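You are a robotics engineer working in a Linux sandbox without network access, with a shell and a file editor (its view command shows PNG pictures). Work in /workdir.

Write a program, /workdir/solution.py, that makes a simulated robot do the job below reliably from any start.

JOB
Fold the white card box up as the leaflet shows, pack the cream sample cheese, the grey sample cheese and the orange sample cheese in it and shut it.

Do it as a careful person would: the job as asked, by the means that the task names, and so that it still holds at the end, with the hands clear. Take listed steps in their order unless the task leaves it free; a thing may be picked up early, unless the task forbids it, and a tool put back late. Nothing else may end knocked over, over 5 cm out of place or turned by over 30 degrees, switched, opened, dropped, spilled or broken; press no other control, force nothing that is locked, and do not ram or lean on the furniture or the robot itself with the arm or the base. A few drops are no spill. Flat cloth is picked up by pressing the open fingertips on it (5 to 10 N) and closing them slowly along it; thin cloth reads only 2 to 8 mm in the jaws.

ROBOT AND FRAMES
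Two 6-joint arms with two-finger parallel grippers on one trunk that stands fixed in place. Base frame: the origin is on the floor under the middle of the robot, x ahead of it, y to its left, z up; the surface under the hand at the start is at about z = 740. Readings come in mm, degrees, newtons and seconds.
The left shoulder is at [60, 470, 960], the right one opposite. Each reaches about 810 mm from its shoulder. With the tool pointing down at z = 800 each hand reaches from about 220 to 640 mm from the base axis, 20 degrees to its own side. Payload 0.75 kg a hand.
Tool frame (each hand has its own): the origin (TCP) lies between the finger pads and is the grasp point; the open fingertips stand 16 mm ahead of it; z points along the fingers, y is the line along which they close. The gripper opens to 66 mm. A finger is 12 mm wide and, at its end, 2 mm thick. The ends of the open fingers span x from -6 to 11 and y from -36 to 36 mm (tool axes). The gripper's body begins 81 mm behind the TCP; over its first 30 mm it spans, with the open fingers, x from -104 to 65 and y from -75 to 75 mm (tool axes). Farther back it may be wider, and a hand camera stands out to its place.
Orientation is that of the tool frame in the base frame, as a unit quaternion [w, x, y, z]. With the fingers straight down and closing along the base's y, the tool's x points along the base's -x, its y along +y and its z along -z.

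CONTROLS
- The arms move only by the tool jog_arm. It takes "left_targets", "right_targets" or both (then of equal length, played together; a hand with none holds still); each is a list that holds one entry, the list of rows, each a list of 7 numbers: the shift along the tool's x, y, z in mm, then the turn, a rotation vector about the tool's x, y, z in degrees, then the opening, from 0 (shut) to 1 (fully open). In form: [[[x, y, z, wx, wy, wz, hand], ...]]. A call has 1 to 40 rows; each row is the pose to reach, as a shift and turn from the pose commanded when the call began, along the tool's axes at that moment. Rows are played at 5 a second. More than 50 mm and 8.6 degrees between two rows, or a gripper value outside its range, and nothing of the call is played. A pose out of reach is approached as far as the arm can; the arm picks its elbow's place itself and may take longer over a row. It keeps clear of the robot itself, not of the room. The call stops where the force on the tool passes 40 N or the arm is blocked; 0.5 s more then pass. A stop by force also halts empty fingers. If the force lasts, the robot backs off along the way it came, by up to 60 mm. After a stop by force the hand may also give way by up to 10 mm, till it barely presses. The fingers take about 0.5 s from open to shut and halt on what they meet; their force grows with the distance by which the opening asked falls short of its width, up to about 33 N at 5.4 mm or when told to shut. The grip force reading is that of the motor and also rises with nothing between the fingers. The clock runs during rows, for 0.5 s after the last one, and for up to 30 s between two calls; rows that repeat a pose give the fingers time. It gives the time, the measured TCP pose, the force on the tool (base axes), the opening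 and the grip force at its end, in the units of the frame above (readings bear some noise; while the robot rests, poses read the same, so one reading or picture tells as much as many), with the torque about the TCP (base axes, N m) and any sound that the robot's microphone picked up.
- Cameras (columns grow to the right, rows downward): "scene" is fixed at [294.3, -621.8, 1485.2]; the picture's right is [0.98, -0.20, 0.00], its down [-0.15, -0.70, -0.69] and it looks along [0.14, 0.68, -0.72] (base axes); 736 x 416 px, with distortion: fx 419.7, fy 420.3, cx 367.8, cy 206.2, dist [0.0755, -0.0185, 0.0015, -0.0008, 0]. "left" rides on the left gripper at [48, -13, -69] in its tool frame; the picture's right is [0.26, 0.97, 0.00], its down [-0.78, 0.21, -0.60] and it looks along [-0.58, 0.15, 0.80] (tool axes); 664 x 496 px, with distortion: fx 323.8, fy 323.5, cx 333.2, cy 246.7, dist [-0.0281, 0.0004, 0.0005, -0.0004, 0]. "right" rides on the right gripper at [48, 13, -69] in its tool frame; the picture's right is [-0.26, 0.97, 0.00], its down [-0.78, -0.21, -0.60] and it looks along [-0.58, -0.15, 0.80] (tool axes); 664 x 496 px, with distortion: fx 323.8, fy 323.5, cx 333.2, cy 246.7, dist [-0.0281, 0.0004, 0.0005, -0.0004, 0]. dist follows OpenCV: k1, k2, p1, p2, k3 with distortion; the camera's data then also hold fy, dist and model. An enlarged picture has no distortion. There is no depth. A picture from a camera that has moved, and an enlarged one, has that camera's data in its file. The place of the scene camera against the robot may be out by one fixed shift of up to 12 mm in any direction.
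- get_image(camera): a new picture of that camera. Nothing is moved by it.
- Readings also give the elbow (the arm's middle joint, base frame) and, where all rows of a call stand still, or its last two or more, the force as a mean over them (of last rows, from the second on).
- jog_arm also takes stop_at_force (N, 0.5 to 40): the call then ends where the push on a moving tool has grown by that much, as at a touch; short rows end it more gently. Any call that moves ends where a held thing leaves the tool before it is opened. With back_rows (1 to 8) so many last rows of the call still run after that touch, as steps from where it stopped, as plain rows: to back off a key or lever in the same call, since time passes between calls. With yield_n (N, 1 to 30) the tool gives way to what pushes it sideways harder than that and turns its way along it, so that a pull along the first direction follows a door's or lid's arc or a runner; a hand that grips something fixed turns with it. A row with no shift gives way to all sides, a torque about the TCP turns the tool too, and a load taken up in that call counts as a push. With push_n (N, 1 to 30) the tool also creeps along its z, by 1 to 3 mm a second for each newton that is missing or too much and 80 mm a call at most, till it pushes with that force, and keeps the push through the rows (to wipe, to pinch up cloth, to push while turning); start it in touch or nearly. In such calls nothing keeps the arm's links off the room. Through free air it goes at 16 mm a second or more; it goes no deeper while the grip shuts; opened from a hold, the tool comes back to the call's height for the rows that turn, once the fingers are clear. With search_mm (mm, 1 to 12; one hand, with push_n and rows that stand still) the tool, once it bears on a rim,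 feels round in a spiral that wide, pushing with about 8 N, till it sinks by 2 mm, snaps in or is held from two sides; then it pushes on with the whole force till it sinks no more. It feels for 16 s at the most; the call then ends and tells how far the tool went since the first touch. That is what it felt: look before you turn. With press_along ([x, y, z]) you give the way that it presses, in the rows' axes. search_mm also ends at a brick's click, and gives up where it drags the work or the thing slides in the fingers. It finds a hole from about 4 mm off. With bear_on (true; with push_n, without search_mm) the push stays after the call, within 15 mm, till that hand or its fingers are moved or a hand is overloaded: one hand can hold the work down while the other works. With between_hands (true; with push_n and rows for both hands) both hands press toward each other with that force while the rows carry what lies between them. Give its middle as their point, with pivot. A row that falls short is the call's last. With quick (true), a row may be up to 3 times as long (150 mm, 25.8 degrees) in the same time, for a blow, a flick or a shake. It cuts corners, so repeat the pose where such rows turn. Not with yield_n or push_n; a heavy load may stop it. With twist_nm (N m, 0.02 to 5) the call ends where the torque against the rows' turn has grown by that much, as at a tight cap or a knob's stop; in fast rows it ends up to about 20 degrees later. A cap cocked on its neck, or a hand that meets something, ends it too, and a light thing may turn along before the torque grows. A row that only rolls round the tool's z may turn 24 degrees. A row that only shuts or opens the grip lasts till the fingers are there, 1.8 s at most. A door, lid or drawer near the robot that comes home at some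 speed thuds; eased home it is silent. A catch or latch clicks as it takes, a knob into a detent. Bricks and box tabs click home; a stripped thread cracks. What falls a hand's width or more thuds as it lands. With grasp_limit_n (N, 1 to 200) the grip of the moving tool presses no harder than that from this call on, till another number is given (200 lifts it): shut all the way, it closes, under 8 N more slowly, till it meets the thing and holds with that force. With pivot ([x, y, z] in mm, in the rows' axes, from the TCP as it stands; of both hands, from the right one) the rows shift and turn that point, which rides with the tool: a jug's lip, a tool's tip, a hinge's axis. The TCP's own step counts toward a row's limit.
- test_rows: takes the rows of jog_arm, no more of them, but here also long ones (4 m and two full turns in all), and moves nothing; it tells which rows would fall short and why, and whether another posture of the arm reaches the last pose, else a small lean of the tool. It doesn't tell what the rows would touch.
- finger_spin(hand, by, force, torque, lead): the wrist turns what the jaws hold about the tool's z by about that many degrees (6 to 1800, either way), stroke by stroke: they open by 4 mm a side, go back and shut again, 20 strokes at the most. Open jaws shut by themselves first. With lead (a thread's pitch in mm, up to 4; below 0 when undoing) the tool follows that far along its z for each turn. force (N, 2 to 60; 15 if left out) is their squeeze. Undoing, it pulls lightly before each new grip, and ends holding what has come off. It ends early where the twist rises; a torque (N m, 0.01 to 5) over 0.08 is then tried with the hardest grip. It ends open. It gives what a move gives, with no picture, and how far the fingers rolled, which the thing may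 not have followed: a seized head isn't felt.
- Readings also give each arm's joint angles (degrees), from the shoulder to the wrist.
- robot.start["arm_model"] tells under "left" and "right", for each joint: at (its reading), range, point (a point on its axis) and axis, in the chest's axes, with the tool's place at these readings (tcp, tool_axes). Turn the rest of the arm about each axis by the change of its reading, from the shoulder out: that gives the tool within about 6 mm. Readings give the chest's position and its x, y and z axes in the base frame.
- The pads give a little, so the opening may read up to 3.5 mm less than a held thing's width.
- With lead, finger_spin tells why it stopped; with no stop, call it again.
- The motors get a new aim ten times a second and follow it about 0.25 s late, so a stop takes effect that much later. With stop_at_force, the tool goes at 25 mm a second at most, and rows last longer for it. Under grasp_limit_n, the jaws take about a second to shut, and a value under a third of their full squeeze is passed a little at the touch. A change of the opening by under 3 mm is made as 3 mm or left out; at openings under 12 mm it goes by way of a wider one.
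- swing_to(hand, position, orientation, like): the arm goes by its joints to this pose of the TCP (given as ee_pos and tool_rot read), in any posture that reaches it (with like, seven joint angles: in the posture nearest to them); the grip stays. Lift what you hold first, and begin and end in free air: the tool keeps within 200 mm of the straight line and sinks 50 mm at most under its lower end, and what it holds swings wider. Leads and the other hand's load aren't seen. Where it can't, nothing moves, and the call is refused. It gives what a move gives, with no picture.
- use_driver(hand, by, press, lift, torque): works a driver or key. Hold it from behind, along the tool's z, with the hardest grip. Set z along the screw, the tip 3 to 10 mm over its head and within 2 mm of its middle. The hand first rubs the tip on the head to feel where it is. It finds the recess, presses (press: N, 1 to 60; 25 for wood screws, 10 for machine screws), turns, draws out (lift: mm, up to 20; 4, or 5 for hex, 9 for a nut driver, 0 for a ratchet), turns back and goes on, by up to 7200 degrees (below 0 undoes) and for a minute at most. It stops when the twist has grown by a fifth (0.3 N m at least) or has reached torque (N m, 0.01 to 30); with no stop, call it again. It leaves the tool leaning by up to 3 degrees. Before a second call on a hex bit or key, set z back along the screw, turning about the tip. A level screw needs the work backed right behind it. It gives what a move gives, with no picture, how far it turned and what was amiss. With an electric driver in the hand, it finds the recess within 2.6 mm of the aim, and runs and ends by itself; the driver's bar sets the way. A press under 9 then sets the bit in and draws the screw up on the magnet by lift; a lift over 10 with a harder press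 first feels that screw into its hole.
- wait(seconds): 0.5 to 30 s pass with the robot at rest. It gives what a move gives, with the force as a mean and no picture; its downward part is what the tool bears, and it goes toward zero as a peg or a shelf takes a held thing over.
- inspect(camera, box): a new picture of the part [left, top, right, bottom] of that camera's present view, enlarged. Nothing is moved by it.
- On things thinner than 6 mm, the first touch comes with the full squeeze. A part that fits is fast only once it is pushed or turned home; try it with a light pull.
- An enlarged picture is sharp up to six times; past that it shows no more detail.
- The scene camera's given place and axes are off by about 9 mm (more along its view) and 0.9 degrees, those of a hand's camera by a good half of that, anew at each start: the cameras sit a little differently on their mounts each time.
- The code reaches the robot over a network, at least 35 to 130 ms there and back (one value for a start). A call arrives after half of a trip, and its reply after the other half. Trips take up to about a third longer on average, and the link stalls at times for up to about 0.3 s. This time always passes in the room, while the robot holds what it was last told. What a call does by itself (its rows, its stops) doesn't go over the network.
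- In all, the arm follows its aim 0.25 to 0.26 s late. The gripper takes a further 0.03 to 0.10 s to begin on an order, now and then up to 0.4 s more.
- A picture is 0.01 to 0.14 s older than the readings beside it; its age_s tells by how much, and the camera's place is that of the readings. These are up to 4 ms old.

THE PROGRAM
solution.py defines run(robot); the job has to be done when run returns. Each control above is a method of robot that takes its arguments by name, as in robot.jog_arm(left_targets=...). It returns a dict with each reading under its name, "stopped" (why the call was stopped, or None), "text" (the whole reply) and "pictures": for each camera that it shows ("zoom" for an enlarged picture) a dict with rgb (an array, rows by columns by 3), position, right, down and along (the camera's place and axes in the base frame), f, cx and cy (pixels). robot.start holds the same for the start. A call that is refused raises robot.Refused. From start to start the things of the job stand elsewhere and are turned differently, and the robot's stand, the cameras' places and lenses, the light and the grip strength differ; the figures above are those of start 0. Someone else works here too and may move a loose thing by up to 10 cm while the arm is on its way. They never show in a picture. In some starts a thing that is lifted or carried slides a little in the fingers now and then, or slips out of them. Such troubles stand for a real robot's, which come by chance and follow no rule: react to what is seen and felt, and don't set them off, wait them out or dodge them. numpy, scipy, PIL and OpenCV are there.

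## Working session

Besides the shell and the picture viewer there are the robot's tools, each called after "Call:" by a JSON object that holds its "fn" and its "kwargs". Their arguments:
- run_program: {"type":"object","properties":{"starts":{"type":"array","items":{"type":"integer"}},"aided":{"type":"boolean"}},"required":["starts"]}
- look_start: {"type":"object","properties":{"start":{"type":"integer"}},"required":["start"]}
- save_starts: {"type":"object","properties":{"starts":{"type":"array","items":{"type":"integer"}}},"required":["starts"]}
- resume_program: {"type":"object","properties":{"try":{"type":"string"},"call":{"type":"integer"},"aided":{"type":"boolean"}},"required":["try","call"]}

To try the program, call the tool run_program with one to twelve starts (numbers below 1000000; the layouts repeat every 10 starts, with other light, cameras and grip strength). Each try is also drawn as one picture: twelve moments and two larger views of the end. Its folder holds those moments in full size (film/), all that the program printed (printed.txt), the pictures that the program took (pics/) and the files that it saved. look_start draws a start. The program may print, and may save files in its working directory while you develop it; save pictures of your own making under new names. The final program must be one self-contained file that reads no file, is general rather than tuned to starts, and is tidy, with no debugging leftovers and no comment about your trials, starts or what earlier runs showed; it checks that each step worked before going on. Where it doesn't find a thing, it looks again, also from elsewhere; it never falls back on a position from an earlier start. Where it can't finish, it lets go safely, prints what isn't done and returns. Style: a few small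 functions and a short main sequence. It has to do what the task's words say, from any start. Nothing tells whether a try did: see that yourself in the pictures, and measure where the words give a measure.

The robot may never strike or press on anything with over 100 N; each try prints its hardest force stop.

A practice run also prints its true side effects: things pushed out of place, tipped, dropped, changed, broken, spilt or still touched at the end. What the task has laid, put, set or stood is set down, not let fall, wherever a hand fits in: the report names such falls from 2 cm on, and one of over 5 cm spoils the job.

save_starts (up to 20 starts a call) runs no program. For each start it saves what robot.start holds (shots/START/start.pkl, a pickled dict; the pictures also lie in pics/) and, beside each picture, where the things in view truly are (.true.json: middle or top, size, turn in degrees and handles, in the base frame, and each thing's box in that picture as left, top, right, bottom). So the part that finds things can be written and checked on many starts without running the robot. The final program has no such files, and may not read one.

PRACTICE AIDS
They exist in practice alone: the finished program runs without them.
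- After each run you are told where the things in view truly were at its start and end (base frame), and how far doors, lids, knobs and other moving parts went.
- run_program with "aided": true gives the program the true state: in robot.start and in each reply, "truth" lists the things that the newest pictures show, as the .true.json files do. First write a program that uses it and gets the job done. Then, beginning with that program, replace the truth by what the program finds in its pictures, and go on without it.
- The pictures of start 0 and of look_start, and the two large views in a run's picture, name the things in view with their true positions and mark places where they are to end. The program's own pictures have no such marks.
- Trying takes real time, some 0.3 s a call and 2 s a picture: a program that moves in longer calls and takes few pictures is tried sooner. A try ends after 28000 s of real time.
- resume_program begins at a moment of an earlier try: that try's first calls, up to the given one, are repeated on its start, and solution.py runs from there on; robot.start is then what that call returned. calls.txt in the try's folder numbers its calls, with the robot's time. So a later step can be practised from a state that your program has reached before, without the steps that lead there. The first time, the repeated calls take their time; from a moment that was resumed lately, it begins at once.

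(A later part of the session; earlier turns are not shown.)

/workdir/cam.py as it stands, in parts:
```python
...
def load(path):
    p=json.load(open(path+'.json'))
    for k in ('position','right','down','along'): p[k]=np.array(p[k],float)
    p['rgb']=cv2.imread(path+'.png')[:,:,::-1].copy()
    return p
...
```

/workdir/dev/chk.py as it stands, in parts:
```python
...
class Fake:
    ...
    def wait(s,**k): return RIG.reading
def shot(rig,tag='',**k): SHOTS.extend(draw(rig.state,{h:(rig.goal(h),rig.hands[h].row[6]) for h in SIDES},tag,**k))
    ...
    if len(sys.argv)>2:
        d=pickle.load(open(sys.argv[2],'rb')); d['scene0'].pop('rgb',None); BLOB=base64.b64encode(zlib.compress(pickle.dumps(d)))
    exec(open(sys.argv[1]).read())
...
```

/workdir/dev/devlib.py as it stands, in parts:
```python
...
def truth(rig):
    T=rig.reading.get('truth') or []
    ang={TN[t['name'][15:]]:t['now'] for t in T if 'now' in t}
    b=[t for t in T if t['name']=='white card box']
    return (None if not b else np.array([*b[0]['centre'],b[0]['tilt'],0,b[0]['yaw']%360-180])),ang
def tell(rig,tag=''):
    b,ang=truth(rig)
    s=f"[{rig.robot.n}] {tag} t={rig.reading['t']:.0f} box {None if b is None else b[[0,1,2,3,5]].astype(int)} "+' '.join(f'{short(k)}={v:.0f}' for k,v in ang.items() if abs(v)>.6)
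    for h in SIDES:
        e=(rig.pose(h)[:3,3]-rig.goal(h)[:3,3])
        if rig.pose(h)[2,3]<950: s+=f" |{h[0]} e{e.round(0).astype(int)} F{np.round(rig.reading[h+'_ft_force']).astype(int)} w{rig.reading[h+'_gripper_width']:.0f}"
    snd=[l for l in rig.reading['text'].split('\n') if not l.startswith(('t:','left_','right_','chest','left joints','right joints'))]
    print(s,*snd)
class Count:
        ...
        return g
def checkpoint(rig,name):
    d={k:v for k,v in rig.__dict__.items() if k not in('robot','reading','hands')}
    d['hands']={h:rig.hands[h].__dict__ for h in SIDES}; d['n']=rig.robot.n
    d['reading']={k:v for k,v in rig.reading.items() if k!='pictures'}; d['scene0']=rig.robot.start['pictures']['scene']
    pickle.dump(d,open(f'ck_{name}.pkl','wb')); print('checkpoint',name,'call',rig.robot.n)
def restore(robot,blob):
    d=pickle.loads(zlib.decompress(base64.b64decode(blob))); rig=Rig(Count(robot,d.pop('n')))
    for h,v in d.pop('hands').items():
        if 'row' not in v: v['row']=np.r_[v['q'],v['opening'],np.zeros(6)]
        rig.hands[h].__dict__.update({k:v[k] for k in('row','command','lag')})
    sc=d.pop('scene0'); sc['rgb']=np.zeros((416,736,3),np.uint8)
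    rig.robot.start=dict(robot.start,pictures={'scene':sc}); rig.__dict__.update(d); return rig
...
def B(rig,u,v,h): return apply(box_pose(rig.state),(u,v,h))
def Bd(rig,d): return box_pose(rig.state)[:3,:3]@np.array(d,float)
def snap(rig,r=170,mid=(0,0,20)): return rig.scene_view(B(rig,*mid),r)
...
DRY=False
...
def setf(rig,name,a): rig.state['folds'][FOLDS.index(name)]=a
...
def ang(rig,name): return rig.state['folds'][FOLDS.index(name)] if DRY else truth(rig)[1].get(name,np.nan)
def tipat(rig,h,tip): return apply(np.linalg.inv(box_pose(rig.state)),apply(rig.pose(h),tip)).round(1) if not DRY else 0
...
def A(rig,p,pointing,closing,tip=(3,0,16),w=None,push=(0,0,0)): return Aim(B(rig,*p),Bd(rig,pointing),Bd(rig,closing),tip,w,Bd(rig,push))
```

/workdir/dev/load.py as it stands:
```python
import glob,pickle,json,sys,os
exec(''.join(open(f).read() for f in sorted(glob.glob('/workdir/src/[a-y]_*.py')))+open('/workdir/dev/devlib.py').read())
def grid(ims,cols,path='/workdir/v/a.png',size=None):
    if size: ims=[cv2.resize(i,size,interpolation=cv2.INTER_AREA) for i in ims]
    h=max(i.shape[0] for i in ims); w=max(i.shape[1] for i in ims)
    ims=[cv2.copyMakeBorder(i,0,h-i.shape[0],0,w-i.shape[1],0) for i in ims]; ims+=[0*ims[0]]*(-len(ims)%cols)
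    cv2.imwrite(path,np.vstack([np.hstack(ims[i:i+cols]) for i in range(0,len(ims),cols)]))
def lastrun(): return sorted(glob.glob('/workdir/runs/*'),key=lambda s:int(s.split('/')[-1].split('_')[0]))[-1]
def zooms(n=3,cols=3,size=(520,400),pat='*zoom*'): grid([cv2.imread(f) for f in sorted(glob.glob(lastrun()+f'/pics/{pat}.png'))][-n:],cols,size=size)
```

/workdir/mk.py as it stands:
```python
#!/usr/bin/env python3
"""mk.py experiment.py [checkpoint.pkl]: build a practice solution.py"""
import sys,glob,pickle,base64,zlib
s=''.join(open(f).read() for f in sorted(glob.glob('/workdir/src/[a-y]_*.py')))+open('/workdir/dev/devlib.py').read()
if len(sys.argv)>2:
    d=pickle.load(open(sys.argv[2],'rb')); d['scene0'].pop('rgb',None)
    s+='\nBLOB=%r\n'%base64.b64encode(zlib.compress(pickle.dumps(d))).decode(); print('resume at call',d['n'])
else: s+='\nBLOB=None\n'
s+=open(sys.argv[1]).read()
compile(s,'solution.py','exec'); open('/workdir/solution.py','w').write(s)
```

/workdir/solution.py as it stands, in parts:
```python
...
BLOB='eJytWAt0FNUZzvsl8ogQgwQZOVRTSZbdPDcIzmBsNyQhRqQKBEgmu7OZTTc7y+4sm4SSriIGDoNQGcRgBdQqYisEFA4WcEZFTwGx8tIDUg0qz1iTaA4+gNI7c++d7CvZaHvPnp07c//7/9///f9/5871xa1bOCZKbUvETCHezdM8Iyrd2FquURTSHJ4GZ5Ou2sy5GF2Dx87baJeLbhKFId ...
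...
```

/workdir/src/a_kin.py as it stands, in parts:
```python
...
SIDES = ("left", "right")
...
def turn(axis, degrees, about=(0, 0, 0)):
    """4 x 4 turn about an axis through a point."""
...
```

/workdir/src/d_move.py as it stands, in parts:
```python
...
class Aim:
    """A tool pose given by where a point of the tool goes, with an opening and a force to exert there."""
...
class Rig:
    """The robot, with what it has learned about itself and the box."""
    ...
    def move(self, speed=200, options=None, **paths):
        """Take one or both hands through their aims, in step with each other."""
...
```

```bash
cd /workdir; cat >> dev/devlib.py <<'EOF'
def truebox(rig):
    if DRY: return
    b,a=truth(rig)
    if b is not None: rig.state['box'][[0,1,5]]=b[[0,1,5]]+[2,3,.6]
EOF
cat > dev/e6.py <<'EOF'
def run(robot):
    rig=restore(robot,BLOB)
    def brake(s,u,h,roll,w,H=0,v=-20,lean=8,op=None):
        m=turn(Y,-s*roll)@turn(X,lean)
        return A(rig,(s*u,v,h),-m[:3,2],-m[:3,0],tip=(10,s*(w/2+1),16),push=(0,0,-H),w=op)
    def width(roll,d=14):
        r=np.radians(roll); return d*np.cos(r)+np.sqrt(49.5**2-(d*np.sin(r))**2)
    def tips(tag,s):
        if DRY: return tell(rig,tag)
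        w=rig.reading['right_gripper_width']; print(f'  {tag} a={ang(rig,("side",s)):.1f} w={w:.1f}',tipat(rig,'right',(10,s*w/2,16))[[0,2]],tipat(rig,'right',(10,-s*w/2,16))[[0,2]],rig.reading['right_finger_force'],rig.reading['right_ft_force'][2])
    for s,bias,limit,H,rolls in ((1,-5,8,20,(-3,-1,1,4,10,25)),(1,-6,14,24,(25,)),(-1,-9,8,20,(-6,-3,0,4,10,25))):
        truebox(rig); print('trial',s,bias,limit,H)
        rig.move(right=[brake(s,62,40,0,66,op=66),brake(s,62,14,bias,66)])
        rig.move(speed=40,right=[brake(s,62,1.5,bias,66),brake(s,62,1.5,bias,66,8),brake(s,62,1.5,bias,66,H)]); tips('down',s)
        rig.move(speed=40,options={'grasp_limit_n':limit},right=[brake(s,62,1.5,bias+.1*i,65,H,op=0) for i in range(3)]); tips('squeeze',s)
        for roll in rolls:
            rig.move(speed=80,right=[brake(s,62,1.5,roll,width(roll),H)]); tips(f'roll {roll}',s)
            if rig.reading['right_gripper_width']<45 and not DRY: break
        rig.move(speed=80,right=[brake(s,62,1.5,roll,66,5,op=66),brake(s,62,1.5,roll,66,0,op=66),brake(s,55,25,roll,66)]); tips('open',s)
        rig.move(right=[brake(s,50,70,0,66)])
EOF
dev/chk.py dev/e6.py runs/007_start0/ck_drag.pkl | cut -c1-60|grep -v '^  '|tail -12; ./mk.py dev/e6.py runs/007_start0/ck_drag.pkl
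```

```text
trial 1 -5 8 20
FAILED the right hand cannot reach [498. -40. 770.]
resume at call 43
```

Call:
{"fn": "resume_program", "kwargs": {"try": "007_start0", "call": 43, "aided": true}}

```text
start 0: the program crashed; ended at 70 s after 0 calls; force stops 0; side effects: none; picture: runs/017_start0/film.png
truly, at the start (base frame, mm): white card box middle [449.0, 17.0, 741.0], turned 172.0 degrees; cream sample cheese middle [337.0, 265.0, 759.0], turned 144.0 degrees; white card box inside top [448.0, 15.0, 743.0], turned 172.0 degrees; grey sample cheese middle [674.0, 209.0, 758.0], turned 148.0 degrees; orange sample cheese middle [491.0, 255.0, 757.0], turned -140.0 degrees; white card box right back ear middle [334.0, -74.0, 741.0], turned to 0.0 degrees (shut 90.0, open 0.0); white card box back wall middle [434.0, -89.0, 741.0], turned to -0.0 degrees (shut 90.0, open 0.0); white card box right side middle [348.0, 31.0, 741.0], turned to -0.0 degrees (shut 90.0, open 0.0); white card box right lid wing middle [330.0, -179.0, 741.0], turned to 0.0 degrees (shut 90.0, open 0.0); white card box lid middle [420.0, -189.0, 741.0], turned to 0.0 degrees (shut 90.0, open 0.0); white card box left back ear middle [534.0, -102.0, 741.0], turned to 0.0 degrees (shut 90.0, open 0.0); white card box inner wall middle [471.0, 177.0, 741.0], turned to 0.0 degrees (shut 90.0, open 0.0); white card box right front ear middle [363.0, 137.0, 741.0], turned to -0.0 degrees (shut 90.0, open 0.0); white card box left lid wing middle [510.0, -204.0, 741.0], turned to 0.0 degrees (shut 90.0, open 0.0); white card box wall top middle [467.0, 149.0, 741.0], turned to -0.0 degrees (shut 90.0, open 0.0); white card box left side middle [549.0, 3.0, 741.0],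 turned to -0.0 degrees (shut 90.0, open 0.0)
truly, at the end (base frame, mm): white card box middle [400.0, -23.0, 741.0], turned 175.0 degrees; cream sample cheese middle [337.0, 265.0, 759.0], turned 144.0 degrees; white card box inside top [400.0, -25.0, 743.0], turned 175.0 degrees; grey sample cheese middle [674.0, 209.0, 758.0], turned 148.0 degrees; orange sample cheese middle [491.0, 255.0, 757.0], turned -140.0 degrees; white card box back wall middle [391.0, -129.0, 742.0], turned to 0.0 degrees (shut 90.0, open 0.0); white card box right back ear middle [291.0, -121.0, 742.0], turned to 0.3 degrees (shut 90.0, open 0.0); white card box lid middle [383.0, -230.0, 742.0], turned to -0.0 degrees (shut 90.0, open 0.0); white card box left back ear middle [492.0, -137.0, 742.0], turned to 0.3 degrees (shut 90.0, open 0.0); white card box right side middle [299.0, -15.0, 742.0], turned to 0.1 degrees (shut 90.0, open 0.0); white card box right lid wing middle [292.0, -226.0, 742.0], turned to 0.1 degrees (shut 90.0, open 0.0); white card box left side middle [501.0, -31.0, 742.0], turned to 0.3 degrees (shut 90.0, open 0.0); white card box left lid wing middle [474.0, -240.0, 742.0], turned to 0.1 degrees (shut 90.0, open 0.0); white card box front wall middle [408.0, 83.0, 742.0], turned to 0.0 degrees (shut 90.0, open 0.0); white card box lid flap middle [376.0, -326.0, 741.0], turned to -0.0 degrees (shut 90.0, open 0.0); white card box right front ear middle [308.0, 92.0, 742.0], turned to 0.0 degrees (shut 90.0, open 0.0)
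truly, parts that move: white card box right back ear turns from 90 (shut) to 0 (open) degrees: 0 at the start, 0 to 0.3 on the way, 0.3 at the end; white card box back wall turns from 90 (shut) to 0 (open) degrees: -0 at the start, -0 to -0 on the way, 0 at the end; white card box right side turns from 90 (shut) to 0 (open) degrees: -0 at the start, -0 to 0.1 on the way, 0.1 at the end; white card box right lid wing turns from 90 (shut) to 0 (open) degrees: 0 at the start, 0 to 0.1 on the way, 0.1 at the end; white card box lid turns from 90 (shut) to 0 (open) degrees: 0 at the start, 0 to 0 on the way, -0 at the end; white card box left back ear turns from 90 (shut) to 0 (open) degrees: 0 at the start, 0 to 0.3 on the way, 0.3 at the end; white card box inner wall turns from 90 (shut) to 0 (open) degrees: 0 at the start, 0 to 0 on the way, 0 at the end; white card box right front ear turns from 90 (shut) to 0 (open) degrees: -0 at the start, -0 to -0 on the way, 0 at the end
trial 1 -5 8 20
Traceback (most recent call last):
  File "solution.py", line 665, in run
    rig.move(right=[brake(s,62,40,0,66,op=66),brake(s,62,14,bias,66)])
    ~~~~~~~~^^^^^^^^^^^^^^^^^^^^^^^^^^^^^^^^^^^^^^^^^^^^^^^^^^^^^^^^^^
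  File "solution.py", line 455, in move
    legs = {side: self.plan(side, path, speed) for side, path in paths.items()}
                  ~~~~~~~~~^^^^^^^^^^^^^^^^^^^
  File "solution.py", line 437, in plan
    raise Failed(f"the {side} hand cannot reach {aim.pose[:3, 3].round()}")
<run_path>.Failed: the right hand cannot reach [498. -40. 770.]
```

```bash
cd /workdir; sed -i 's/v=-20,lean=8/v=-35,lean=17/' dev/e6.py; dev/chk.py dev/e6.py runs/007_start0/ck_drag.pkl | cut -c1-60|grep -v '^  '|tail -22; ./mk.py dev/e6.py runs/007_start0/ck_drag.pkl
```

```text
roll -3      t=75  |r.f+ s+:-1 |r.f- s+:-1
roll -1      t=76  |r.f+ s+:-0 |r.f- s+:-0
roll 1       t=77  |r.f+ s+:1 |r.f- s+:1
roll 4       t=77  |r.f+ s+:3 |r.f- s+:3
roll 10      t=78  |r.f+ s+:6
roll 25      t=79 rq4=26
open         t=81 rq4=26
trial 1 -6 14 24
down         t=85  |r.f+ floor:0 |r.f- s+:2
squeeze      t=86  |r.f+ s+:-1 |r.f- s+:-1
roll 25      t=87 rq4=26
open         t=89 rq4=26
trial -1 -9 8 20
down         t=94 rstand=28 rq4=24 |r.f+ s-:3 |r.f- floor:0
squeeze      t=95 rstand=28 rq4=24 |r.f+ s-:-1 |r.f- s-:-1
roll -6      t=96 rq4=27 |r.f+ s-:-1 |r.f- s-:-1
roll -3      t=96 rq4=29 |r.f+ s-:-1 |r.f- s-:-1
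roll 0       t=97  |r.f+ s-:0 |r.f- s-:0
roll 4       t=98  |r.f+ s-:3 |r.f- s-:3
roll 10      t=99  |r.f- s-:6
roll 25      t=100 
open         t=101 
resume at call 43
```

Call:
{"fn": "resume_program", "kwargs": {"try": "007_start0", "call": 43, "aided": true}}

```text
start 0: the program crashed; ended at 86 s after 13 calls; force stops 1, the hardest at 40 N; side effects: none; picture: runs/018_start0/film.png
truly, at the start (base frame, mm): white card box middle [449.0, 17.0, 741.0], turned 172.0 degrees; cream sample cheese middle [337.0, 265.0, 759.0], turned 144.0 degrees; white card box inside top [448.0, 15.0, 743.0], turned 172.0 degrees; grey sample cheese middle [674.0, 209.0, 758.0], turned 148.0 degrees; orange sample cheese middle [491.0, 255.0, 757.0], turned -140.0 degrees; white card box right back ear middle [334.0, -74.0, 741.0], turned to 0.0 degrees (shut 90.0, open 0.0); white card box back wall middle [434.0, -89.0, 741.0], turned to -0.0 degrees (shut 90.0, open 0.0); white card box right side middle [348.0, 31.0, 741.0], turned to -0.0 degrees (shut 90.0, open 0.0); white card box right lid wing middle [330.0, -179.0, 741.0], turned to 0.0 degrees (shut 90.0, open 0.0); white card box lid middle [420.0, -189.0, 741.0], turned to 0.0 degrees (shut 90.0, open 0.0); white card box left back ear middle [534.0, -102.0, 741.0], turned to 0.0 degrees (shut 90.0, open 0.0); white card box inner wall middle [471.0, 177.0, 741.0], turned to 0.0 degrees (shut 90.0, open 0.0); white card box right front ear middle [363.0, 137.0, 741.0], turned to -0.0 degrees (shut 90.0, open 0.0); white card box left lid wing middle [510.0, -204.0, 741.0], turned to 0.0 degrees (shut 90.0, open 0.0); white card box wall top middle [467.0, 149.0, 741.0], turned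 to -0.0 degrees (shut 90.0, open 0.0); white card box left side middle [549.0, 3.0, 741.0], turned to -0.0 degrees (shut 90.0, open 0.0)
truly, at the end (base frame, mm): white card box middle [396.0, -26.0, 741.0], turned 173.0 degrees; cream sample cheese middle [337.0, 265.0, 759.0], turned 144.0 degrees; white card box inside top [396.0, -28.0, 743.0], turned 173.0 degrees; grey sample cheese middle [674.0, 209.0, 758.0], turned 148.0 degrees; orange sample cheese middle [491.0, 255.0, 757.0], turned -140.0 degrees; white card box left side middle [497.0, -38.0, 743.0], turned to 3.0 degrees (shut 90.0, open 0.0); white card box left back ear middle [484.0, -143.0, 743.0], turned to 0.3 degrees (shut 90.0, open 0.0); white card box back wall middle [384.0, -132.0, 742.0], turned to 0.1 degrees (shut 90.0, open 0.0); white card box left front ear middle [509.0, 69.0, 743.0], turned to 0.2 degrees (shut 90.0, open 0.0); white card box front wall middle [408.0, 79.0, 742.0], turned to 0.4 degrees (shut 90.0, open 0.0); white card box left lid wing middle [462.0, -246.0, 742.0], turned to 0.1 degrees (shut 90.0, open 0.0); white card box wall top middle [412.0, 107.0, 742.0], turned to 0.0 degrees (shut 90.0, open 0.0); white card box lid middle [372.0, -232.0, 742.0], turned to -0.1 degrees (shut 90.0, open 0.0); white card box right side middle [296.0, -14.0, 742.0], turned to 0.2 degrees (shut 90.0, open 0.0); white card box right back ear middle [284.0, -119.0, 742.0], turned to 0.2 degrees (shut 90.0, open 0.0); white card box inner wall middle [415.0, 134.0, 742.0], turned to 0.0 degrees (shut 90.0, open 0.0)
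truly, parts that move: white card box right back ear turns from 90 (shut) to 0 (open) degrees: 0 at the start, 0 to 0.3 on the way, 0.2 at the end; white card box back wall turns from 90 (shut) to 0 (open) degrees: -0 at the start, -0 to 0.1 on the way, 0.1 at the end; white card box right side turns from 90 (shut) to 0 (open) degrees: -0 at the start, -0 to 0.2 on the way, 0.2 at the end; white card box right lid wing turns from 90 (shut) to 0 (open) degrees: 0 at the start, 0 to 0.1 on the way, 0.1 at the end; white card box lid turns from 90 (shut) to 0 (open) degrees: 0 at the start, -0.1 to 0 on the way, -0.1 at the end; white card box left back ear turns from 90 (shut) to 0 (open) degrees: 0 at the start, 0 to 0.3 on the way, 0.3 at the end; white card box inner wall turns from 90 (shut) to 0 (open) degrees: 0 at the start, 0 to 0 on the way, 0 at the end; white card box right front ear turns from 90 (shut) to 0 (open) degrees: -0 at the start, -0 to -0 on the way, 0 at the end
trial 1 -5 8 20
  down a=0.3 w=64.2 [67.   2.9] [131.   -0.4] 0.0 28.0
  squeeze a=0.3 w=55.8 [74.5  2.2] [130.2   0.2] 8.7 21.4
  roll -3 a=2.4 w=55.7 [74.  2.] [129.7   1.6] 7.9 11.2
  roll -1 a=4.6 w=55.6 [73.1  2.4] [128.7   3.9] 8.4 10.2
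  roll 1 a=6.2 w=55.4 [73.   2.1] [128.3   4.9] 7.5 11.7
  roll 4 a=9.1 w=55.4 [72.3  2.2] [127.4   7.5] 7.3 10.8
  roll 10 a=15.1 w=55.1 [70.8  2.4] [125.   12.5] 6.3 10.6
  roll 25 a=3.0 w=21.7 [72.2  2.8] [92.1 11.4] 0.1 7.5
  open a=3.0 w=66.0 [54.5 24.5] [114.3  52.5] 0.1 -5.3
trial 1 -6 14 24
Traceback (most recent call last):
  File "solution.py", line 666, in run
    rig.move(speed=40,right=[brake(s,62,1.5,bias,66),brake(s,62,1.5,bias,66,8),brake(s,62,1.5,bias,66,H)]); tips('down',s)
    ~~~~~~~~^^^^^^^^^^^^^^^^^^^^^^^^^^^^^^^^^^^^^^^^^^^^^^^^^^^^^^^^^^^^^^^^^^^^^^^^^^^^^^^^^^^^^^^^^^^^^^
  File "solution.py", line 463, in move
    self.play({side: self.commands(side, track[1:]) for side, track in tracks.items()}, **(options or {}))
    ~~~~~~~~~^^^^^^^^^^^^^^^^^^^^^^^^^^^^^^^^^^^^^^^^^^^^^^^^^^^^^^^^^^^^^^^^^^^^^^^^^^^^^^^^^^^^^^^^^^^^^
  File "solution.py", line 642, in _logplay
    try: _play0(self,aims,**k)
         ~~~~~~^^^^^^^^^^^^^^^
  File "solution.py", line 487, in play
    raise Failed(f"the arm was stopped: {self.reading['stopped'] or self.reading['text'][-250:]}")
<run_path>.Failed: the arm was stopped: stopped in row 4 (right hand): the force on the tool passed its limit at 40 N (the readings are from after the stop); the commanded pose is now the measured one
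```

```bash
cd /workdir; cat > dev/e9.py <<'EOF'
def run(robot):
    try: main(restore(robot,BLOB))
    except Failed as e: print('FAILED',e)
def main(rig):
    def brake(s,u,h,roll,w,H=0,v=-20,lean=8,op=None):
        m=turn(Y,-s*roll)@turn(X,lean)
        return A(rig,(s*u,v,h),-m[:3,2],-m[:3,0],tip=(10,s*(w/2+1),16),push=(0,0,-H),w=op)
    def tips(tag,s):
        if DRY: return tell(rig,tag)
        w=rig.reading['right_gripper_width']; print(f'  {tag} a={ang(rig,("side",s)):.1f} w={w:.1f}',tipat(rig,'right',(10,s*w/2,16))[[0,2]],tipat(rig,'right',(10,-s*w/2,16))[[0,2]],rig.reading['right_finger_force'],rig.reading['right_ft_force'][2])
    s,bias,limit,H=-1,-8,10,16; S=('side',s)
    rig.move(right=[brake(s,65,60,0,66,op=66),brake(s,65,14,bias,66)])
    rig.move(speed=40,right=[brake(s,65,1.5,bias,66),brake(s,65,1.5,bias,66,8),brake(s,65,1.5,bias,66,H)]); tips('down',s)
    rig.move(speed=40,options={'grasp_limit_n':limit},right=[brake(s,65,1.5,bias+.1*i,62,H,op=0) for i in range(3)]); tips('squeeze',s)
    for roll in (0,8,16,24,32):
        rig.move(speed=80,right=[brake(s,65,1.5,roll,60,H)]); tips(f'roll {roll}',s)
        if rig.reading['right_gripper_width']<45 and not DRY: break
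    rig.move(speed=80,right=[brake(s,65,1.5,roll,66,5,op=66),brake(s,65,1.5,roll,66,0,op=66),brake(s,55,25,roll,66)]); tips('open',s)
    truebox(rig)
    def hold(z,H=0): return A(rig,(-10,-15,z),(0,.62,-.78),(-1,0,0),tip=(10,0,16),w=0,push=(0,0,-H))
    def push(a,r,below=0,N=0,L=0):
        a=np.radians(a); rad=np.array([-np.cos(a),0,np.sin(a)]); tan=np.array([np.sin(a),0,np.cos(a)])
        return A(rig,(-76.5,35,0)+r*rad-below*tan,(.4,-.05,-.92),(1,0,.4),tip=(3,-33.3,16),w=66,push=-N*rad+L*tan)
    rig.move(right=[hold(60),hold(15)]); rig.move(speed=40,right=[hold(1.5),hold(1.5,16)]); tell(rig,'hold')
    rig.move(left=[push(60,120)])
    for top in (45,70,95,120,140,160):
        a0=ang(rig,S) if not DRY else max(top-70,5)
        rig.move(speed=100,left=[push(a0,62,12)])
        rig.move(speed=60,left=[push(a,44 if a<50 else 40,10 if a<40 else 3,2,2) for a in np.linspace(a0,top,6)]); setf(rig,S,top); tell(rig,f'fold {top}')
        if top==120: shot(rig)
        rig.move(speed=100,left=[push(a,46,10) for a in np.linspace(top,max(top-75,0),5)]); tell(rig,'back')
    for i in range(2):
        rig.reading=rig.robot.wait(seconds=10); tell(rig,'wait')
EOF
dev/chk.py dev/e9.py runs/007_start0/ck_drag.pkl | cut -c1-100|grep -v '^  '; ./mk.py dev/e9.py runs/007_start0/ck_drag.pkl
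```

```text
down         t=73 rstand=29 |r.f+ s-:6 |r.f- floor:0
squeeze      t=74  |r.f+ s-:-1 |r.f- s-:-1
roll 0       t=75  |r.f+ s-:0 |r.f- s-:0
roll 8       t=76  |r.f+ s-:5 |r.f- s-:4
roll 16      t=77 
roll 24      t=78 
roll 32      t=79 
open         t=81 
hold         t=84 rq4=28 |r.f+ floor:1 |r.f- floor:1
fold 45      t=92 lstand=0 hh=12 |l.f- s-:-0 |r.f+ floor:1 |r.f- floor:1
back         t=94 lstand=14 hh=18 |r.f+ floor:1 |r.f- floor:1
fold 70      t=97 lstand=0 hh=8 |l.f- s-:1 |r.f+ floor:1 |r.f- floor:1
back         t=98 lstand=14 hh=10 |r.f+ floor:1 |r.f- floor:1
fold 95      t=102 lstand=9 hh=6 |l.f- s-:1 |r.f+ floor:1 |r.f- floor:1
back         t=103 lstand=19 hh=2 |l.f+ s-:3 |r.f+ floor:1 |r.f- floor:1
fold 120     t=106 lstand=25 hh=6 |l.f- s-:1 |r.f+ floor:1 |r.f- floor:1
back         t=108 hh=1 |r.f+ floor:1 |r.f- floor:1
fold 140     t=111 hh=6 |l.f- s-:1 |r.f+ floor:1,s-:5 |r.f- floor:1
back         t=112 hh=2 |r.f+ floor:1,s-:5 |r.f- floor:1
fold 160     t=115 hh=1 |l.f- s-:1 |r.f+ floor:1,s-:5 |r.f- floor:1
back         t=117 hh=2 |r.f+ floor:1,s-:5 |r.f- floor:1
wait         t=117  |r.f+ floor:1,s-:5 |r.f- floor:1
wait         t=117  |r.f+ floor:1,s-:5 |r.f- floor:1
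resume at call 43
```

```bash
cd /workdir; sed -i 's/(-10,-15,z),(0,.62,-.78),(-1,0,0),tip=(10,0,16)/(-10,-20,z),(0,.55,-.83),(-.35,.8,.5),tip=(3,0,16)/; s/(.4,-.05,-.92),(1,0,.4)/(.27,-.12,-.95),(1,0,.3)/' dev/e9.py; dev/chk.py dev/e9.py runs/007_start0/ck_drag.pkl | cut -c1-100|grep -v '^  '|tail -15; ./mk.py dev/e9.py runs/007_start0/ck_drag.pkl
```

```text
hold         t=85 rq4=28 |r.f+ floor:-1 |r.f- floor:-1
fold 45      t=93 lstand=13 hh=20 |l.f- s-:-1 |r.f+ floor:-1 |r.f- floor:-1
back         t=95 lstand=29 hh=21 |r.f+ floor:-1 |r.f- floor:-1
fold 70      t=98 lstand=13 hh=17 |l.f- s-:1 |r.f+ floor:-1 |r.f- floor:-1
back         t=99 lstand=29 hh=20 |r.f+ floor:-1 |r.f- floor:-1
fold 95      t=102 lstand=22 hh=15 |l.f- s-:1 |r.f+ floor:-1 |r.f- floor:-1
back         t=104 hh=17 |r.f+ floor:-1 |r.f- floor:-1
fold 120     t=107 hh=14 |l.f- s-:1 |r.f+ floor:-1 |r.f- floor:-1
back         t=109 hh=16 |l.f+ s-:-1 |r.f+ floor:-1 |r.f- floor:-1
fold 140     t=112 hh=14 |l.f- s-:1 |r.f+ floor:-1 |r.f- floor:-1
back         t=113 hh=16 |r.f+ floor:-1 |r.f- floor:-1
fold 160     t=116 hh=8 |l.f- s-:1 |r.f+ floor:-1,s-:5 |r.f- floor:-1
back         t=118 hh=15 |r.f+ floor:-1,s-:5 |r.f- floor:-1
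wait         t=118  |r.f+ floor:-1,s-:5 |r.f- floor:-1
wait         t=118  |r.f+ floor:-1,s-:5 |r.f- floor:-1
resume at call 43
```

Call:
{"fn": "resume_program", "kwargs": {"try": "007_start0", "call": 43, "aided": true}}

```text
start 0: the program ran to its end; ended at 145 s after 32 calls; force stops 0; side effects: sample pack is still touched; picture: runs/019_start0/film.png
truly, at the start (base frame, mm): white card box middle [449.0, 17.0, 741.0], turned 172.0 degrees; cream sample cheese middle [337.0, 265.0, 759.0], turned 144.0 degrees; white card box inside top [448.0, 15.0, 743.0], turned 172.0 degrees; grey sample cheese middle [674.0, 209.0, 758.0], turned 148.0 degrees; orange sample cheese middle [491.0, 255.0, 757.0], turned -140.0 degrees; white card box right back ear middle [334.0, -74.0, 741.0], turned to 0.0 degrees (shut 90.0, open 0.0); white card box back wall middle [434.0, -89.0, 741.0], turned to -0.0 degrees (shut 90.0, open 0.0); white card box right side middle [348.0, 31.0, 741.0], turned to -0.0 degrees (shut 90.0, open 0.0); white card box right lid wing middle [330.0, -179.0, 741.0], turned to 0.0 degrees (shut 90.0, open 0.0); white card box lid middle [420.0, -189.0, 741.0], turned to 0.0 degrees (shut 90.0, open 0.0); white card box left back ear middle [534.0, -102.0, 741.0], turned to 0.0 degrees (shut 90.0, open 0.0); white card box inner wall middle [471.0, 177.0, 741.0], turned to 0.0 degrees (shut 90.0, open 0.0); white card box right front ear middle [363.0, 137.0, 741.0], turned to -0.0 degrees (shut 90.0, open 0.0); white card box left lid wing middle [510.0, -204.0, 741.0], turned to 0.0 degrees (shut 90.0, open 0.0); white card box wall top middle [467.0, 149.0, 741.0], turned to -0.0 degrees (shut 90.0, open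 0.0); white card box left side middle [549.0, 3.0, 741.0], turned to -0.0 degrees (shut 90.0, open 0.0)
truly, at the end (base frame, mm): white card box middle [408.0, -19.0, 741.0], turned 174.0 degrees; cream sample cheese middle [337.0, 265.0, 759.0], turned 144.0 degrees; grey sample cheese middle [674.0, 209.0, 758.0], turned 148.0 degrees; orange sample cheese middle [491.0, 255.0, 757.0], turned -140.0 degrees; white card box right side middle [323.0, -11.0, 764.0], turned to 68.9 degrees (shut 90.0, open 0.0); white card box back wall middle [397.0, -125.0, 742.0], turned to 0.2 degrees (shut 90.0, open 0.0); white card box right front ear middle [333.0, 96.0, 764.0], turned to -0.9 degrees (shut 90.0, open 0.0); white card box right back ear middle [312.0, -116.0, 764.0], turned to -1.0 degrees (shut 90.0, open 0.0); white card box left side middle [509.0, -30.0, 742.0], turned to 0.3 degrees (shut 90.0, open 0.0); white card box front wall middle [419.0, 86.0, 742.0], turned to 0.4 degrees (shut 90.0, open 0.0); white card box left back ear middle [498.0, -135.0, 742.0], turned to 0.2 degrees (shut 90.0, open 0.0); white card box wall top middle [422.0, 114.0, 742.0], turned to -0.0 degrees (shut 90.0, open 0.0); white card box inner wall middle [424.0, 142.0, 742.0], turned to -0.0 degrees (shut 90.0, open 0.0); white card box left front ear middle [519.0, 77.0, 742.0], turned to 0.2 degrees (shut 90.0, open 0.0); white card box lid middle [387.0, -225.0, 742.0], turned to -0.2 degrees (shut 90.0, open 0.0); white card box right lid wing middle [296.0, -219.0, 742.0], turned to 0.1 degrees (shut 90.0, open 0.0)
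truly, parts that move: white card box right back ear turns from 90 (shut) to 0 (open) degrees: 0 at the start, -2.3 to 0.3 on the way, -1 at the end; white card box back wall turns from 90 (shut) to 0 (open) degrees: -0 at the start, -0 to 0.2 on the way, 0.2 at the end; white card box right side turns from 90 (shut) to 0 (open) degrees: -0 at the start, -0 to 136.2 on the way, 68.9 at the end; white card box right lid wing turns from 90 (shut) to 0 (open) degrees: 0 at the start, 0 to 0.1 on the way, 0.1 at the end; white card box lid turns from 90 (shut) to 0 (open) degrees: 0 at the start, -0.3 to 0 on the way, -0.2 at the end; white card box left back ear turns from 90 (shut) to 0 (open) degrees: 0 at the start, 0 to 0.3 on the way, 0.2 at the end; white card box inner wall turns from 90 (shut) to 0 (open) degrees: 0 at the start, 0 to 0 on the way, -0 at the end; white card box right front ear turns from 90 (shut) to 0 (open) degrees: -0 at the start, -2.3 to -0 on the way, -0.9 at the end
  down a=0.1 w=66.0 [-66.    1.6] [-131.4   -7.1] 0.3 18.8
  squeeze a=0.3 w=58.7 [-66.4   1.6] [-124.7   -5.6] 7.8 19.5
  roll 0 a=9.6 w=58.3 [-66.4   1.6] [-124.7    2.3] 9.1 17.0
  roll 8 a=18.9 w=57.7 [-66.3   1.9] [-123.4   10.3] 9.1 18.4
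  roll 16 a=27.3 w=56.9 [-66.5   2.2] [-121.3   17.5] 8.4 19.7
  roll 24 a=35.9 w=55.0 [-67.5   2.3] [-118.2   23.6] 8.1 19.6
  roll 32 a=43.3 w=51.8 [-69.9   2.6] [-114.5   28.8] 7.6 19.6
  open a=17.5 w=65.9 [-54.2  24.7] [-110.2   59.3] 0.0 -6.4
[54] hold t=89 box [403 -21 741   0  -5] s-=18 |r e[ 0 -1  2] F[-11 -12  27] w0
[57] fold 45 t=96 box [404 -20 741   0  -5] s-=43 |l e[ 2  3 -4] F[ -4   0 -11] w66 |r e[1 0 2] F[ -8 -10  26] w0
[58] back t=98 box [404 -20 741   0  -5] s-=20 |l e[-2  3 -3] F[-3  9  4] w66 |r e[1 0 2] F[-8 -9 25] w0
[60] fold 70 t=101 box [405 -20 741   0  -5] s-=62 |l e[-2  2 -1] F[-11  13   3] w66 |r e[1 0 2] F[-7 -8 25] w0
[61] back t=103 box [405 -20 741   0  -5] s-=28 |l e[ 1 -1  1] F[ 1 -1  3] w66 |r e[1 0 2] F[-7 -9 25] w0
[63] fold 95 t=106 box [405 -20 741   0  -5] s-=74 |l e[-7  1 -7] F[-12  12   4] w66 |r e[2 0 2] F[-5 -7 24] w0
[64] back t=108 box [406 -20 741   0  -5] s-=35 |l e[ 0  1 -1] F[ 2 -2  4] w66 |r e[2 0 3] F[-6 -7 24] w0
[66] fold 120 t=111 box [406 -20 741   0  -5] s-=90 |l e[-14  -2  -5] F[-13  13   6] w66 |r e[2 1 2] F[-4 -7 24] w0
[67] back t=113 box [406 -20 741   0  -5] s-=44 |l e[2 0 3] F[ 3 -4  2] w66 |r e[2 1 2] F[-4 -7 23] w0
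[69] fold 140 t=117 box [406 -20 741   0  -5] s-=117 |l e[-12  -4  -4] F[-11  11   7] w66 |r e[2 1 2] F[-5 -6 24] w0
[70] back t=118 box [407 -20 741   0  -5] s-=58 |l e[-1 -1 -1] F[  6 -13  -6] w66 |r e[3 1 3] F[-4 -6 24] w0
[72] fold 160 t=122 box [407 -20 741   0  -5] s-=136 be-=-2 fe-=-2 |l e[-16  -6  -1] F[-14  18  13] w66 |r e[3 1 2] F[-3 -5 23] w0
[73] back t=124 box [408 -20 741   0  -6] s-=69 fe-=-1 be-=-1 |l e[-1  1 -1] F[  7 -13  -5] w66 |r e[3 1 3] F[-4 -5 23] w0
[74] wait t=134 box [408 -19 741   0  -6] s-=69 fe-=-1 be-=-1 |l e[-2  1  0] F[ 4 -7 -5] w66 |r e[3 1 3] F[-3 -4 23] w0
[75] wait t=145 box [408 -19 741   0  -6] s-=69 fe-=-1 be-=-1 |l e[-2  1  2] F[ 3 -6 -3] w66 |r e[3 1 3] F[-2 -4 22] w0
```

```bash
cd /workdir; python3 - <<'EOF'
s=open('dev/devlib.py').read()
a=s.index("LOG=[]"); b=s.index("def truebox")
s=s[:a]+'''LOG={}
def pack(rig):
    d={k:v for k,v in rig.__dict__.items() if k not in('robot','reading','hands')}
    d['hands']={h:dict(rig.hands[h].__dict__) for h in SIDES}; d['n']=rig.robot.n
    d['reading']={k:v for k,v in rig.reading.items() if k!='pictures'}; d['scene0']={k:v for k,v in rig.robot.start['pictures']['scene'].items() if k!='rgb'}
    return pickle.dumps(d)
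def logit(rig):
    with open('log.pkl','ab') as f: pickle.dump((rig.robot.n,pack(rig)),f)
_play0=Rig.play
def _logplay(self,aims,**k):
    try: _play0(self,aims,**k)
    finally: logit(self)
Rig.play=_logplay
def run(robot):
    rig=restore(robot,BLOB) if BLOB else Rig(Count(robot))
    try: main(rig)
    except Failed as e: print('FAILED',e)
'''+s[b:]
a=s.index("def checkpoint"); b=s.index("def restore(")
s=s[:a]+"def checkpoint(rig,name=''): logit(rig); print('checkpoint',name,'call',rig.robot.n)\n"+s[b:]
open('dev/devlib.py','w').write(s)
open('dev/getck.py','w').write('''import pickle,glob
def getck(spec):
    """'runs/x/ck.pkl' or 'RUN:CALL'"""
    if spec.endswith('.pkl'): d=pickle.load(open(spec,'rb'))
    else:
        r,n=spec.split(':'); f=open(glob.glob(f'/workdir/runs/{int(r):03d}_*')[0]+'/log.pkl','rb'); L={}
        try:
            while 1: k,v=pickle.load(f); L[k]=v
        except EOFError: pass
        d=pickle.loads(L[int(n)])
    d['scene0'].pop('rgb',None); return d
''')
s=open('mk.py').read().replace("d=pickle.load(open(sys.argv[2],'rb')); d['scene0'].pop('rgb',None)","exec(open('/workdir/dev/getck.py').read()); d=getck(sys.argv[2])"); open('mk.py','w').write(s)
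s=open('dev/chk.py').read().replace("d=pickle.load(open(sys.argv[2],'rb')); d['scene0'].pop('rgb',None);","exec(open('/workdir/dev/getck.py').read()); d=getck(sys.argv[2]);"); open('dev/chk.py','w').write(s)
import pickle,numpy as np
d=pickle.load(open('runs/007_start0/ck_drag.pkl','rb')); e=pickle.load(open('runs/019_start0/log.pkl','rb'))[-1]
d['hands']={h:dict(command=e['cmd'][h],row=e['q'][h],lag=np.zeros(6)) for h in ('left','right')}; d['n']=73; d['reading']=e['r']
pickle.dump(d,open('runs/019_start0/ck_a.pkl','wb'))
EOF
cat > dev/e10.py <<'EOF'
def main(rig):
    S=('side',-1); truebox(rig)
    def push(a,r,below=0,N=0,L=0):
        a=np.radians(a); rad=np.array([-np.cos(a),0,np.sin(a)]); tan=np.array([np.sin(a),0,np.cos(a)])
        return A(rig,(-76.5,35,0)+r*rad-below*tan,(.27,-.12,-.95),(1,0,.3),tip=(3,-33.3,16),w=66,push=-N*rad+L*tan)
    for top,L,wait in ((130,6,25),(175,9,0),(178,14,10)):
        rig.move(speed=60,left=[push(a,36,2,0,L*a/top) for a in np.linspace(80,top,6)]); setf(rig,S,top); tell(rig,f'fold {top}')
        if wait: rig.reading=rig.robot.wait(seconds=wait); tell(rig,'wait')
        if top==175: snap(rig,90,(-60,20,10))
        rig.move(speed=100,left=[push(a,44,10) for a in np.linspace(top,65,5)]); tell(rig,'back')
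EOF
dev/chk.py dev/e10.py runs/019_start0/ck_a.pkl | cut -c1-100|grep -v '^  '|tail -15; ./mk.py dev/e10.py runs/019_start0/ck_a.pkl
```

```text
resume at call 73Traceback (most recent call last):
  File "/workdir/dev/chk.py", line 90, in <module>
    try: run(Fake())
         ~~~^^^^^^^^
  File "<string>", line 650, in run
  File "<string>", line 7, in main
  File "<string>", line 5, in push
NameError: name 'A' is not defined. Did you mean: 'a'?
```

```bash
cd /workdir; cat >> dev/devlib.py <<'EOF'
def A(rig,p,pointing,closing,tip=(3,0,16),w=None,push=(0,0,0)): return Aim(B(rig,*p),Bd(rig,pointing),Bd(rig,closing),tip,w,Bd(rig,push))
EOF
dev/chk.py dev/e10.py runs/019_start0/ck_a.pkl | cut -c1-100|grep -v '^  '|tail -15; ./mk.py dev/e10.py runs/019_start0/ck_a.pkl
```

```text
fold 130     t=125 hh=13 |l.f- s-:-0 |r.f+ floor:-1 |r.f- floor:-1
wait         t=125  |l.f- s-:-0 |r.f+ floor:-1 |r.f- floor:-1
back         t=127 hh=15 |r.f+ floor:-1 |r.f- floor:-1
fold 175     t=129 hh=1 |l.f- floor:3,s-:-0 |r.f+ floor:-1 |r.f- floor:-1
back         t=131 hh=5 |r.f+ floor:-1 |r.f- floor:-1
fold 178     t=134 hh=1 |l.f- floor:1,s-:-1 |r.f+ floor:-1 |r.f- floor:-1
wait         t=134  |l.f- floor:1,s-:-1 |r.f+ floor:-1 |r.f- floor:-1
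back         t=137 hh=4 |r.f+ floor:-1 |r.f- floor:-1
resume at call 73
```

```bash
cd /workdir; sed -i 's/(.27,-.12,-.95),(1,0,.3),tip=(3,-33.3,16),w=66/(.27,-.2,-.95),(1,0,.3),tip=(3,0,16),w=0/; s/(-76.5,35,0)/(-76.5,45,0)/' dev/e10.py; dev/chk.py dev/e10.py runs/019_start0/ck_a.pkl | cut -c1-100|grep -v '^  '|tail -15; ./mk.py dev/e10.py runs/019_start0/ck_a.pkl; tail -3 runs/019_start0/calls.txt | cut -c1-100
```

```text
fold 130     t=126 hh=25 |l.f+ s-:-1 |l.f- s-:-0 |r.f+ floor:-1 |r.f- floor:-1
wait         t=126  |l.f+ s-:-1 |l.f- s-:-0 |r.f+ floor:-1 |r.f- floor:-1
back         t=127  |r.f+ floor:-1 |r.f- floor:-1
fold 175     t=129 hh=3 |l.f+ floor:3,s-:-0 |l.f- floor:2,s-:-1 |r.f+ floor:-1 |r.f- floor:-1
back         t=132 hh=4 |r.f+ floor:-1 |r.f- floor:-1
fold 178     t=135 hh=3 |l.f+ floor:1,s-:-0 |l.f- floor:0,s-:-1 |r.f+ floor:-1 |r.f- floor:-1
wait         t=135  |l.f+ floor:1,s-:-0 |l.f- floor:0,s-:-1 |r.f+ floor:-1 |r.f- floor:-1
back         t=137 hh=2 |r.f+ floor:-1 |r.f- floor:-1
resume at call 73
73 123.6 s jog_arm
74 134.2 s wait
75 144.8 s wait
```

```bash
cd /workdir; python3 - <<'EOF'
s=open('dev/e10.py').read()
s=s.replace("((130,6,25),(175,9,0),(178,14,10)):\n","((130,6,25),(175,9,0),(178,14,10)):\n        if top==175: rig.move(speed=60,right=[A(rig,(-10,-20,20),(0,.55,-.83),(-.35,.8,.5)),A(rig,(20,-50,20),(0,.55,-.83),(-.35,.8,.5)),A(rig,(20,-50,1.5),(0,.55,-.83),(-.35,.8,.5),push=(0,0,-14))])\n")
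open('dev/e10.py','w').write(s)
EOF
dev/chk.py dev/e10.py runs/019_start0/ck_a.pkl | cut -c1-100|grep -v '^  '|tail -15; ./mk.py dev/e10.py runs/019_start0/ck_a.pkl
```

```text
fold 130     t=126 hh=25 |l.f+ s-:-1 |l.f- s-:-0 |r.f+ floor:-1 |r.f- floor:-1
wait         t=126  |l.f+ s-:-1 |l.f- s-:-0 |r.f+ floor:-1 |r.f- floor:-1
back         t=127  |r.f+ floor:-1 |r.f- floor:-1
fold 175     t=132 rq4=29 |l.f+ floor:3,s-:-0 |l.f- floor:2,s-:-1 |r.f+ floor:-1 |r.f- floor:-1
back         t=134  |r.f+ floor:-1 |r.f- floor:-1
fold 178     t=137  |l.f+ floor:1,s-:-0 |l.f- floor:0,s-:-1 |r.f+ floor:-1 |r.f- floor:-1
wait         t=137  |l.f+ floor:1,s-:-0 |l.f- floor:0,s-:-1 |r.f+ floor:-1 |r.f- floor:-1
back         t=139 hh=29 |r.f+ floor:-1 |r.f- floor:-1
resume at call 73
```

Call:
{"fn": "resume_program", "kwargs": {"try": "019_start0", "call": 73, "aided": true}}

```text
start 0: the program ran to its end; ended at 126 s after 1 calls; force stops 0; side effects: sample pack is still touched; sample pack right side is still touched; picture: runs/020_start0/film.png
truly, at the start (base frame, mm): white card box middle [449.0, 17.0, 741.0], turned 172.0 degrees; cream sample cheese middle [337.0, 265.0, 759.0], turned 144.0 degrees; white card box inside top [448.0, 15.0, 743.0], turned 172.0 degrees; grey sample cheese middle [674.0, 209.0, 758.0], turned 148.0 degrees; orange sample cheese middle [491.0, 255.0, 757.0], turned -140.0 degrees; white card box right back ear middle [334.0, -74.0, 741.0], turned to 0.0 degrees (shut 90.0, open 0.0); white card box back wall middle [434.0, -89.0, 741.0], turned to -0.0 degrees (shut 90.0, open 0.0); white card box right side middle [348.0, 31.0, 741.0], turned to -0.0 degrees (shut 90.0, open 0.0); white card box right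 lid wing middle [330.0, -179.0, 741.0], turned to 0.0 degrees (shut 90.0, open 0.0); white card box lid middle [420.0, -189.0, 741.0], turned to 0.0 degrees (shut 90.0, open 0.0); white card box left back ear middle [534.0, -102.0, 741.0], turned to 0.0 degrees (shut 90.0, open 0.0); white card box inner wall middle [471.0, 177.0, 741.0], turned to 0.0 degrees (shut 90.0, open 0.0); white card box right front ear middle [363.0, 137.0, 741.0], turned to -0.0 degrees (shut 90.0, open 0.0); white card box left lid wing middle [510.0, -204.0, 741.0], turned to 0.0 degrees (shut 90.0, open 0.0); white card box wall top middle [467.0, 149.0, 741.0], turned to -0.0 degrees (shut 90.0, open 0.0); white card box left side middle [549.0, 3.0, 741.0], turned to -0.0 degrees (shut 90.0, open 0.0)
truly, at the end (base frame, mm): white card box middle [408.0, -19.0, 741.0], turned 174.0 degrees; cream sample cheese middle [337.0, 265.0, 759.0], turned 144.0 degrees; grey sample cheese middle [674.0, 209.0, 758.0], turned 148.0 degrees; orange sample cheese middle [491.0, 255.0, 757.0], turned -140.0 degrees; white card box right side middle [349.0, -13.0, 759.0], turned to 135.5 degrees (shut 90.0, open 0.0); white card box right front ear middle [360.0, 94.0, 759.0], turned to -2.2 degrees (shut 90.0, open 0.0); white card box back wall middle [397.0, -125.0, 742.0], turned to 0.2 degrees (shut 90.0, open 0.0); white card box right back ear middle [337.0, -118.0, 759.0], turned to -2.2 degrees (shut 90.0, open 0.0); white card box front wall middle [419.0, 86.0, 742.0], turned to 0.4 degrees (shut 90.0, open 0.0); white card box wall top middle [422.0, 114.0, 742.0], turned to 0.0 degrees (shut 90.0, open 0.0); white card box left side middle [509.0, -30.0, 742.0], turned to 0.3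 degrees (shut 90.0, open 0.0); white card box left back ear middle [497.0, -135.0, 742.0], turned to 0.2 degrees (shut 90.0, open 0.0); white card box inner wall middle [425.0, 142.0, 742.0], turned to -0.0 degrees (shut 90.0, open 0.0); white card box left front ear middle [520.0, 77.0, 742.0], turned to 0.3 degrees (shut 90.0, open 0.0); white card box lid middle [386.0, -225.0, 742.0], turned to -0.2 degrees (shut 90.0, open 0.0); white card box right lid wing middle [295.0, -219.0, 742.0], turned to 0.1 degrees (shut 90.0, open 0.0)
truly, parts that move: white card box right back ear turns from 90 (shut) to 0 (open) degrees: 0 at the start, -2.3 to 0.3 on the way, -2.2 at the end; white card box back wall turns from 90 (shut) to 0 (open) degrees: -0 at the start, -0 to 0.2 on the way, 0.2 at the end; white card box right side turns from 90 (shut) to 0 (open) degrees: -0 at the start, -0 to 136.2 on the way, 135.5 at the end; white card box right lid wing turns from 90 (shut) to 0 (open) degrees: 0 at the start, 0 to 0.1 on the way, 0.1 at the end; white card box lid turns from 90 (shut) to 0 (open) degrees: 0 at the start, -0.3 to 0 on the way, -0.2 at the end; white card box left back ear turns from 90 (shut) to 0 (open) degrees: 0 at the start, 0 to 0.3 on the way, 0.2 at the end; white card box inner wall turns from 90 (shut) to 0 (open) degrees: 0 at the start, 0 to 0 on the way, -0 at the end; white card box right front ear turns from 90 (shut) to 0 (open) degrees: -0 at the start, -2.3 to -0 on the way, -2.2 at the end
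FAILED the arm was stopped: stopped in row 8 (left hand): the held thing left the tool; the commanded pose is now the measured one
```

```bash
cd /workdir; cat > dev/e10.py <<'EOF'
def main(rig):
    S=('side',-1)
    def push(a,r,below=0,N=0,L=0):
        a=np.radians(a); rad=np.array([-np.cos(a),0,np.sin(a)]); tan=np.array([np.sin(a),0,np.cos(a)])
        return A(rig,(-76.5,45,0)+r*rad-below*tan,(.27,-.2,-.95),(1,0,.3),tip=(3,-8,16),w=16,push=-N*rad+L*tan)
    for top,L,wait in ((135,5,25),(150,16,0)):
        rig.move(speed=60,left=[push(a,38,2,0,L*a/top) for a in (top-5,top)]); setf(rig,S,top); tell(rig,f'fold {top}')
        if wait: rig.reading=rig.robot.wait(seconds=wait); tell(rig,'wait')
        rig.move(speed=100,left=[push(a,44,10) for a in np.linspace(top,65,5)]); tell(rig,'back')
        rig.move(speed=100,left=[push(a,40,2) for a in (80,100,120)])
    rig.move(speed=100,left=[push(a,44,10) for a in np.linspace(120,65,5)])
    # unfold from inside
    def inside(a,r=38):
        a=np.radians(a); return A(rig,(-76.5-r*np.cos(a)+2*np.sin(a),45,r*np.sin(a)+2*np.cos(a)),(.1,-.2,-.95),(1,0,.1),tip=(3,-9,16),w=16)
    rig.move(left=[push(70,70,5),inside(100,70),inside(100)])
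    for low in (45,20):
        rig.move(speed=60,left=[inside(a) for a in np.linspace(80,low,4)]); tell(rig,f'open {low}')
        rig.move(speed=100,left=[inside(a) for a in np.linspace(low,90,4)]); tell(rig,f'back')
EOF
./mk.py dev/e10.py 20:74
```

```text
resume at call 74
```

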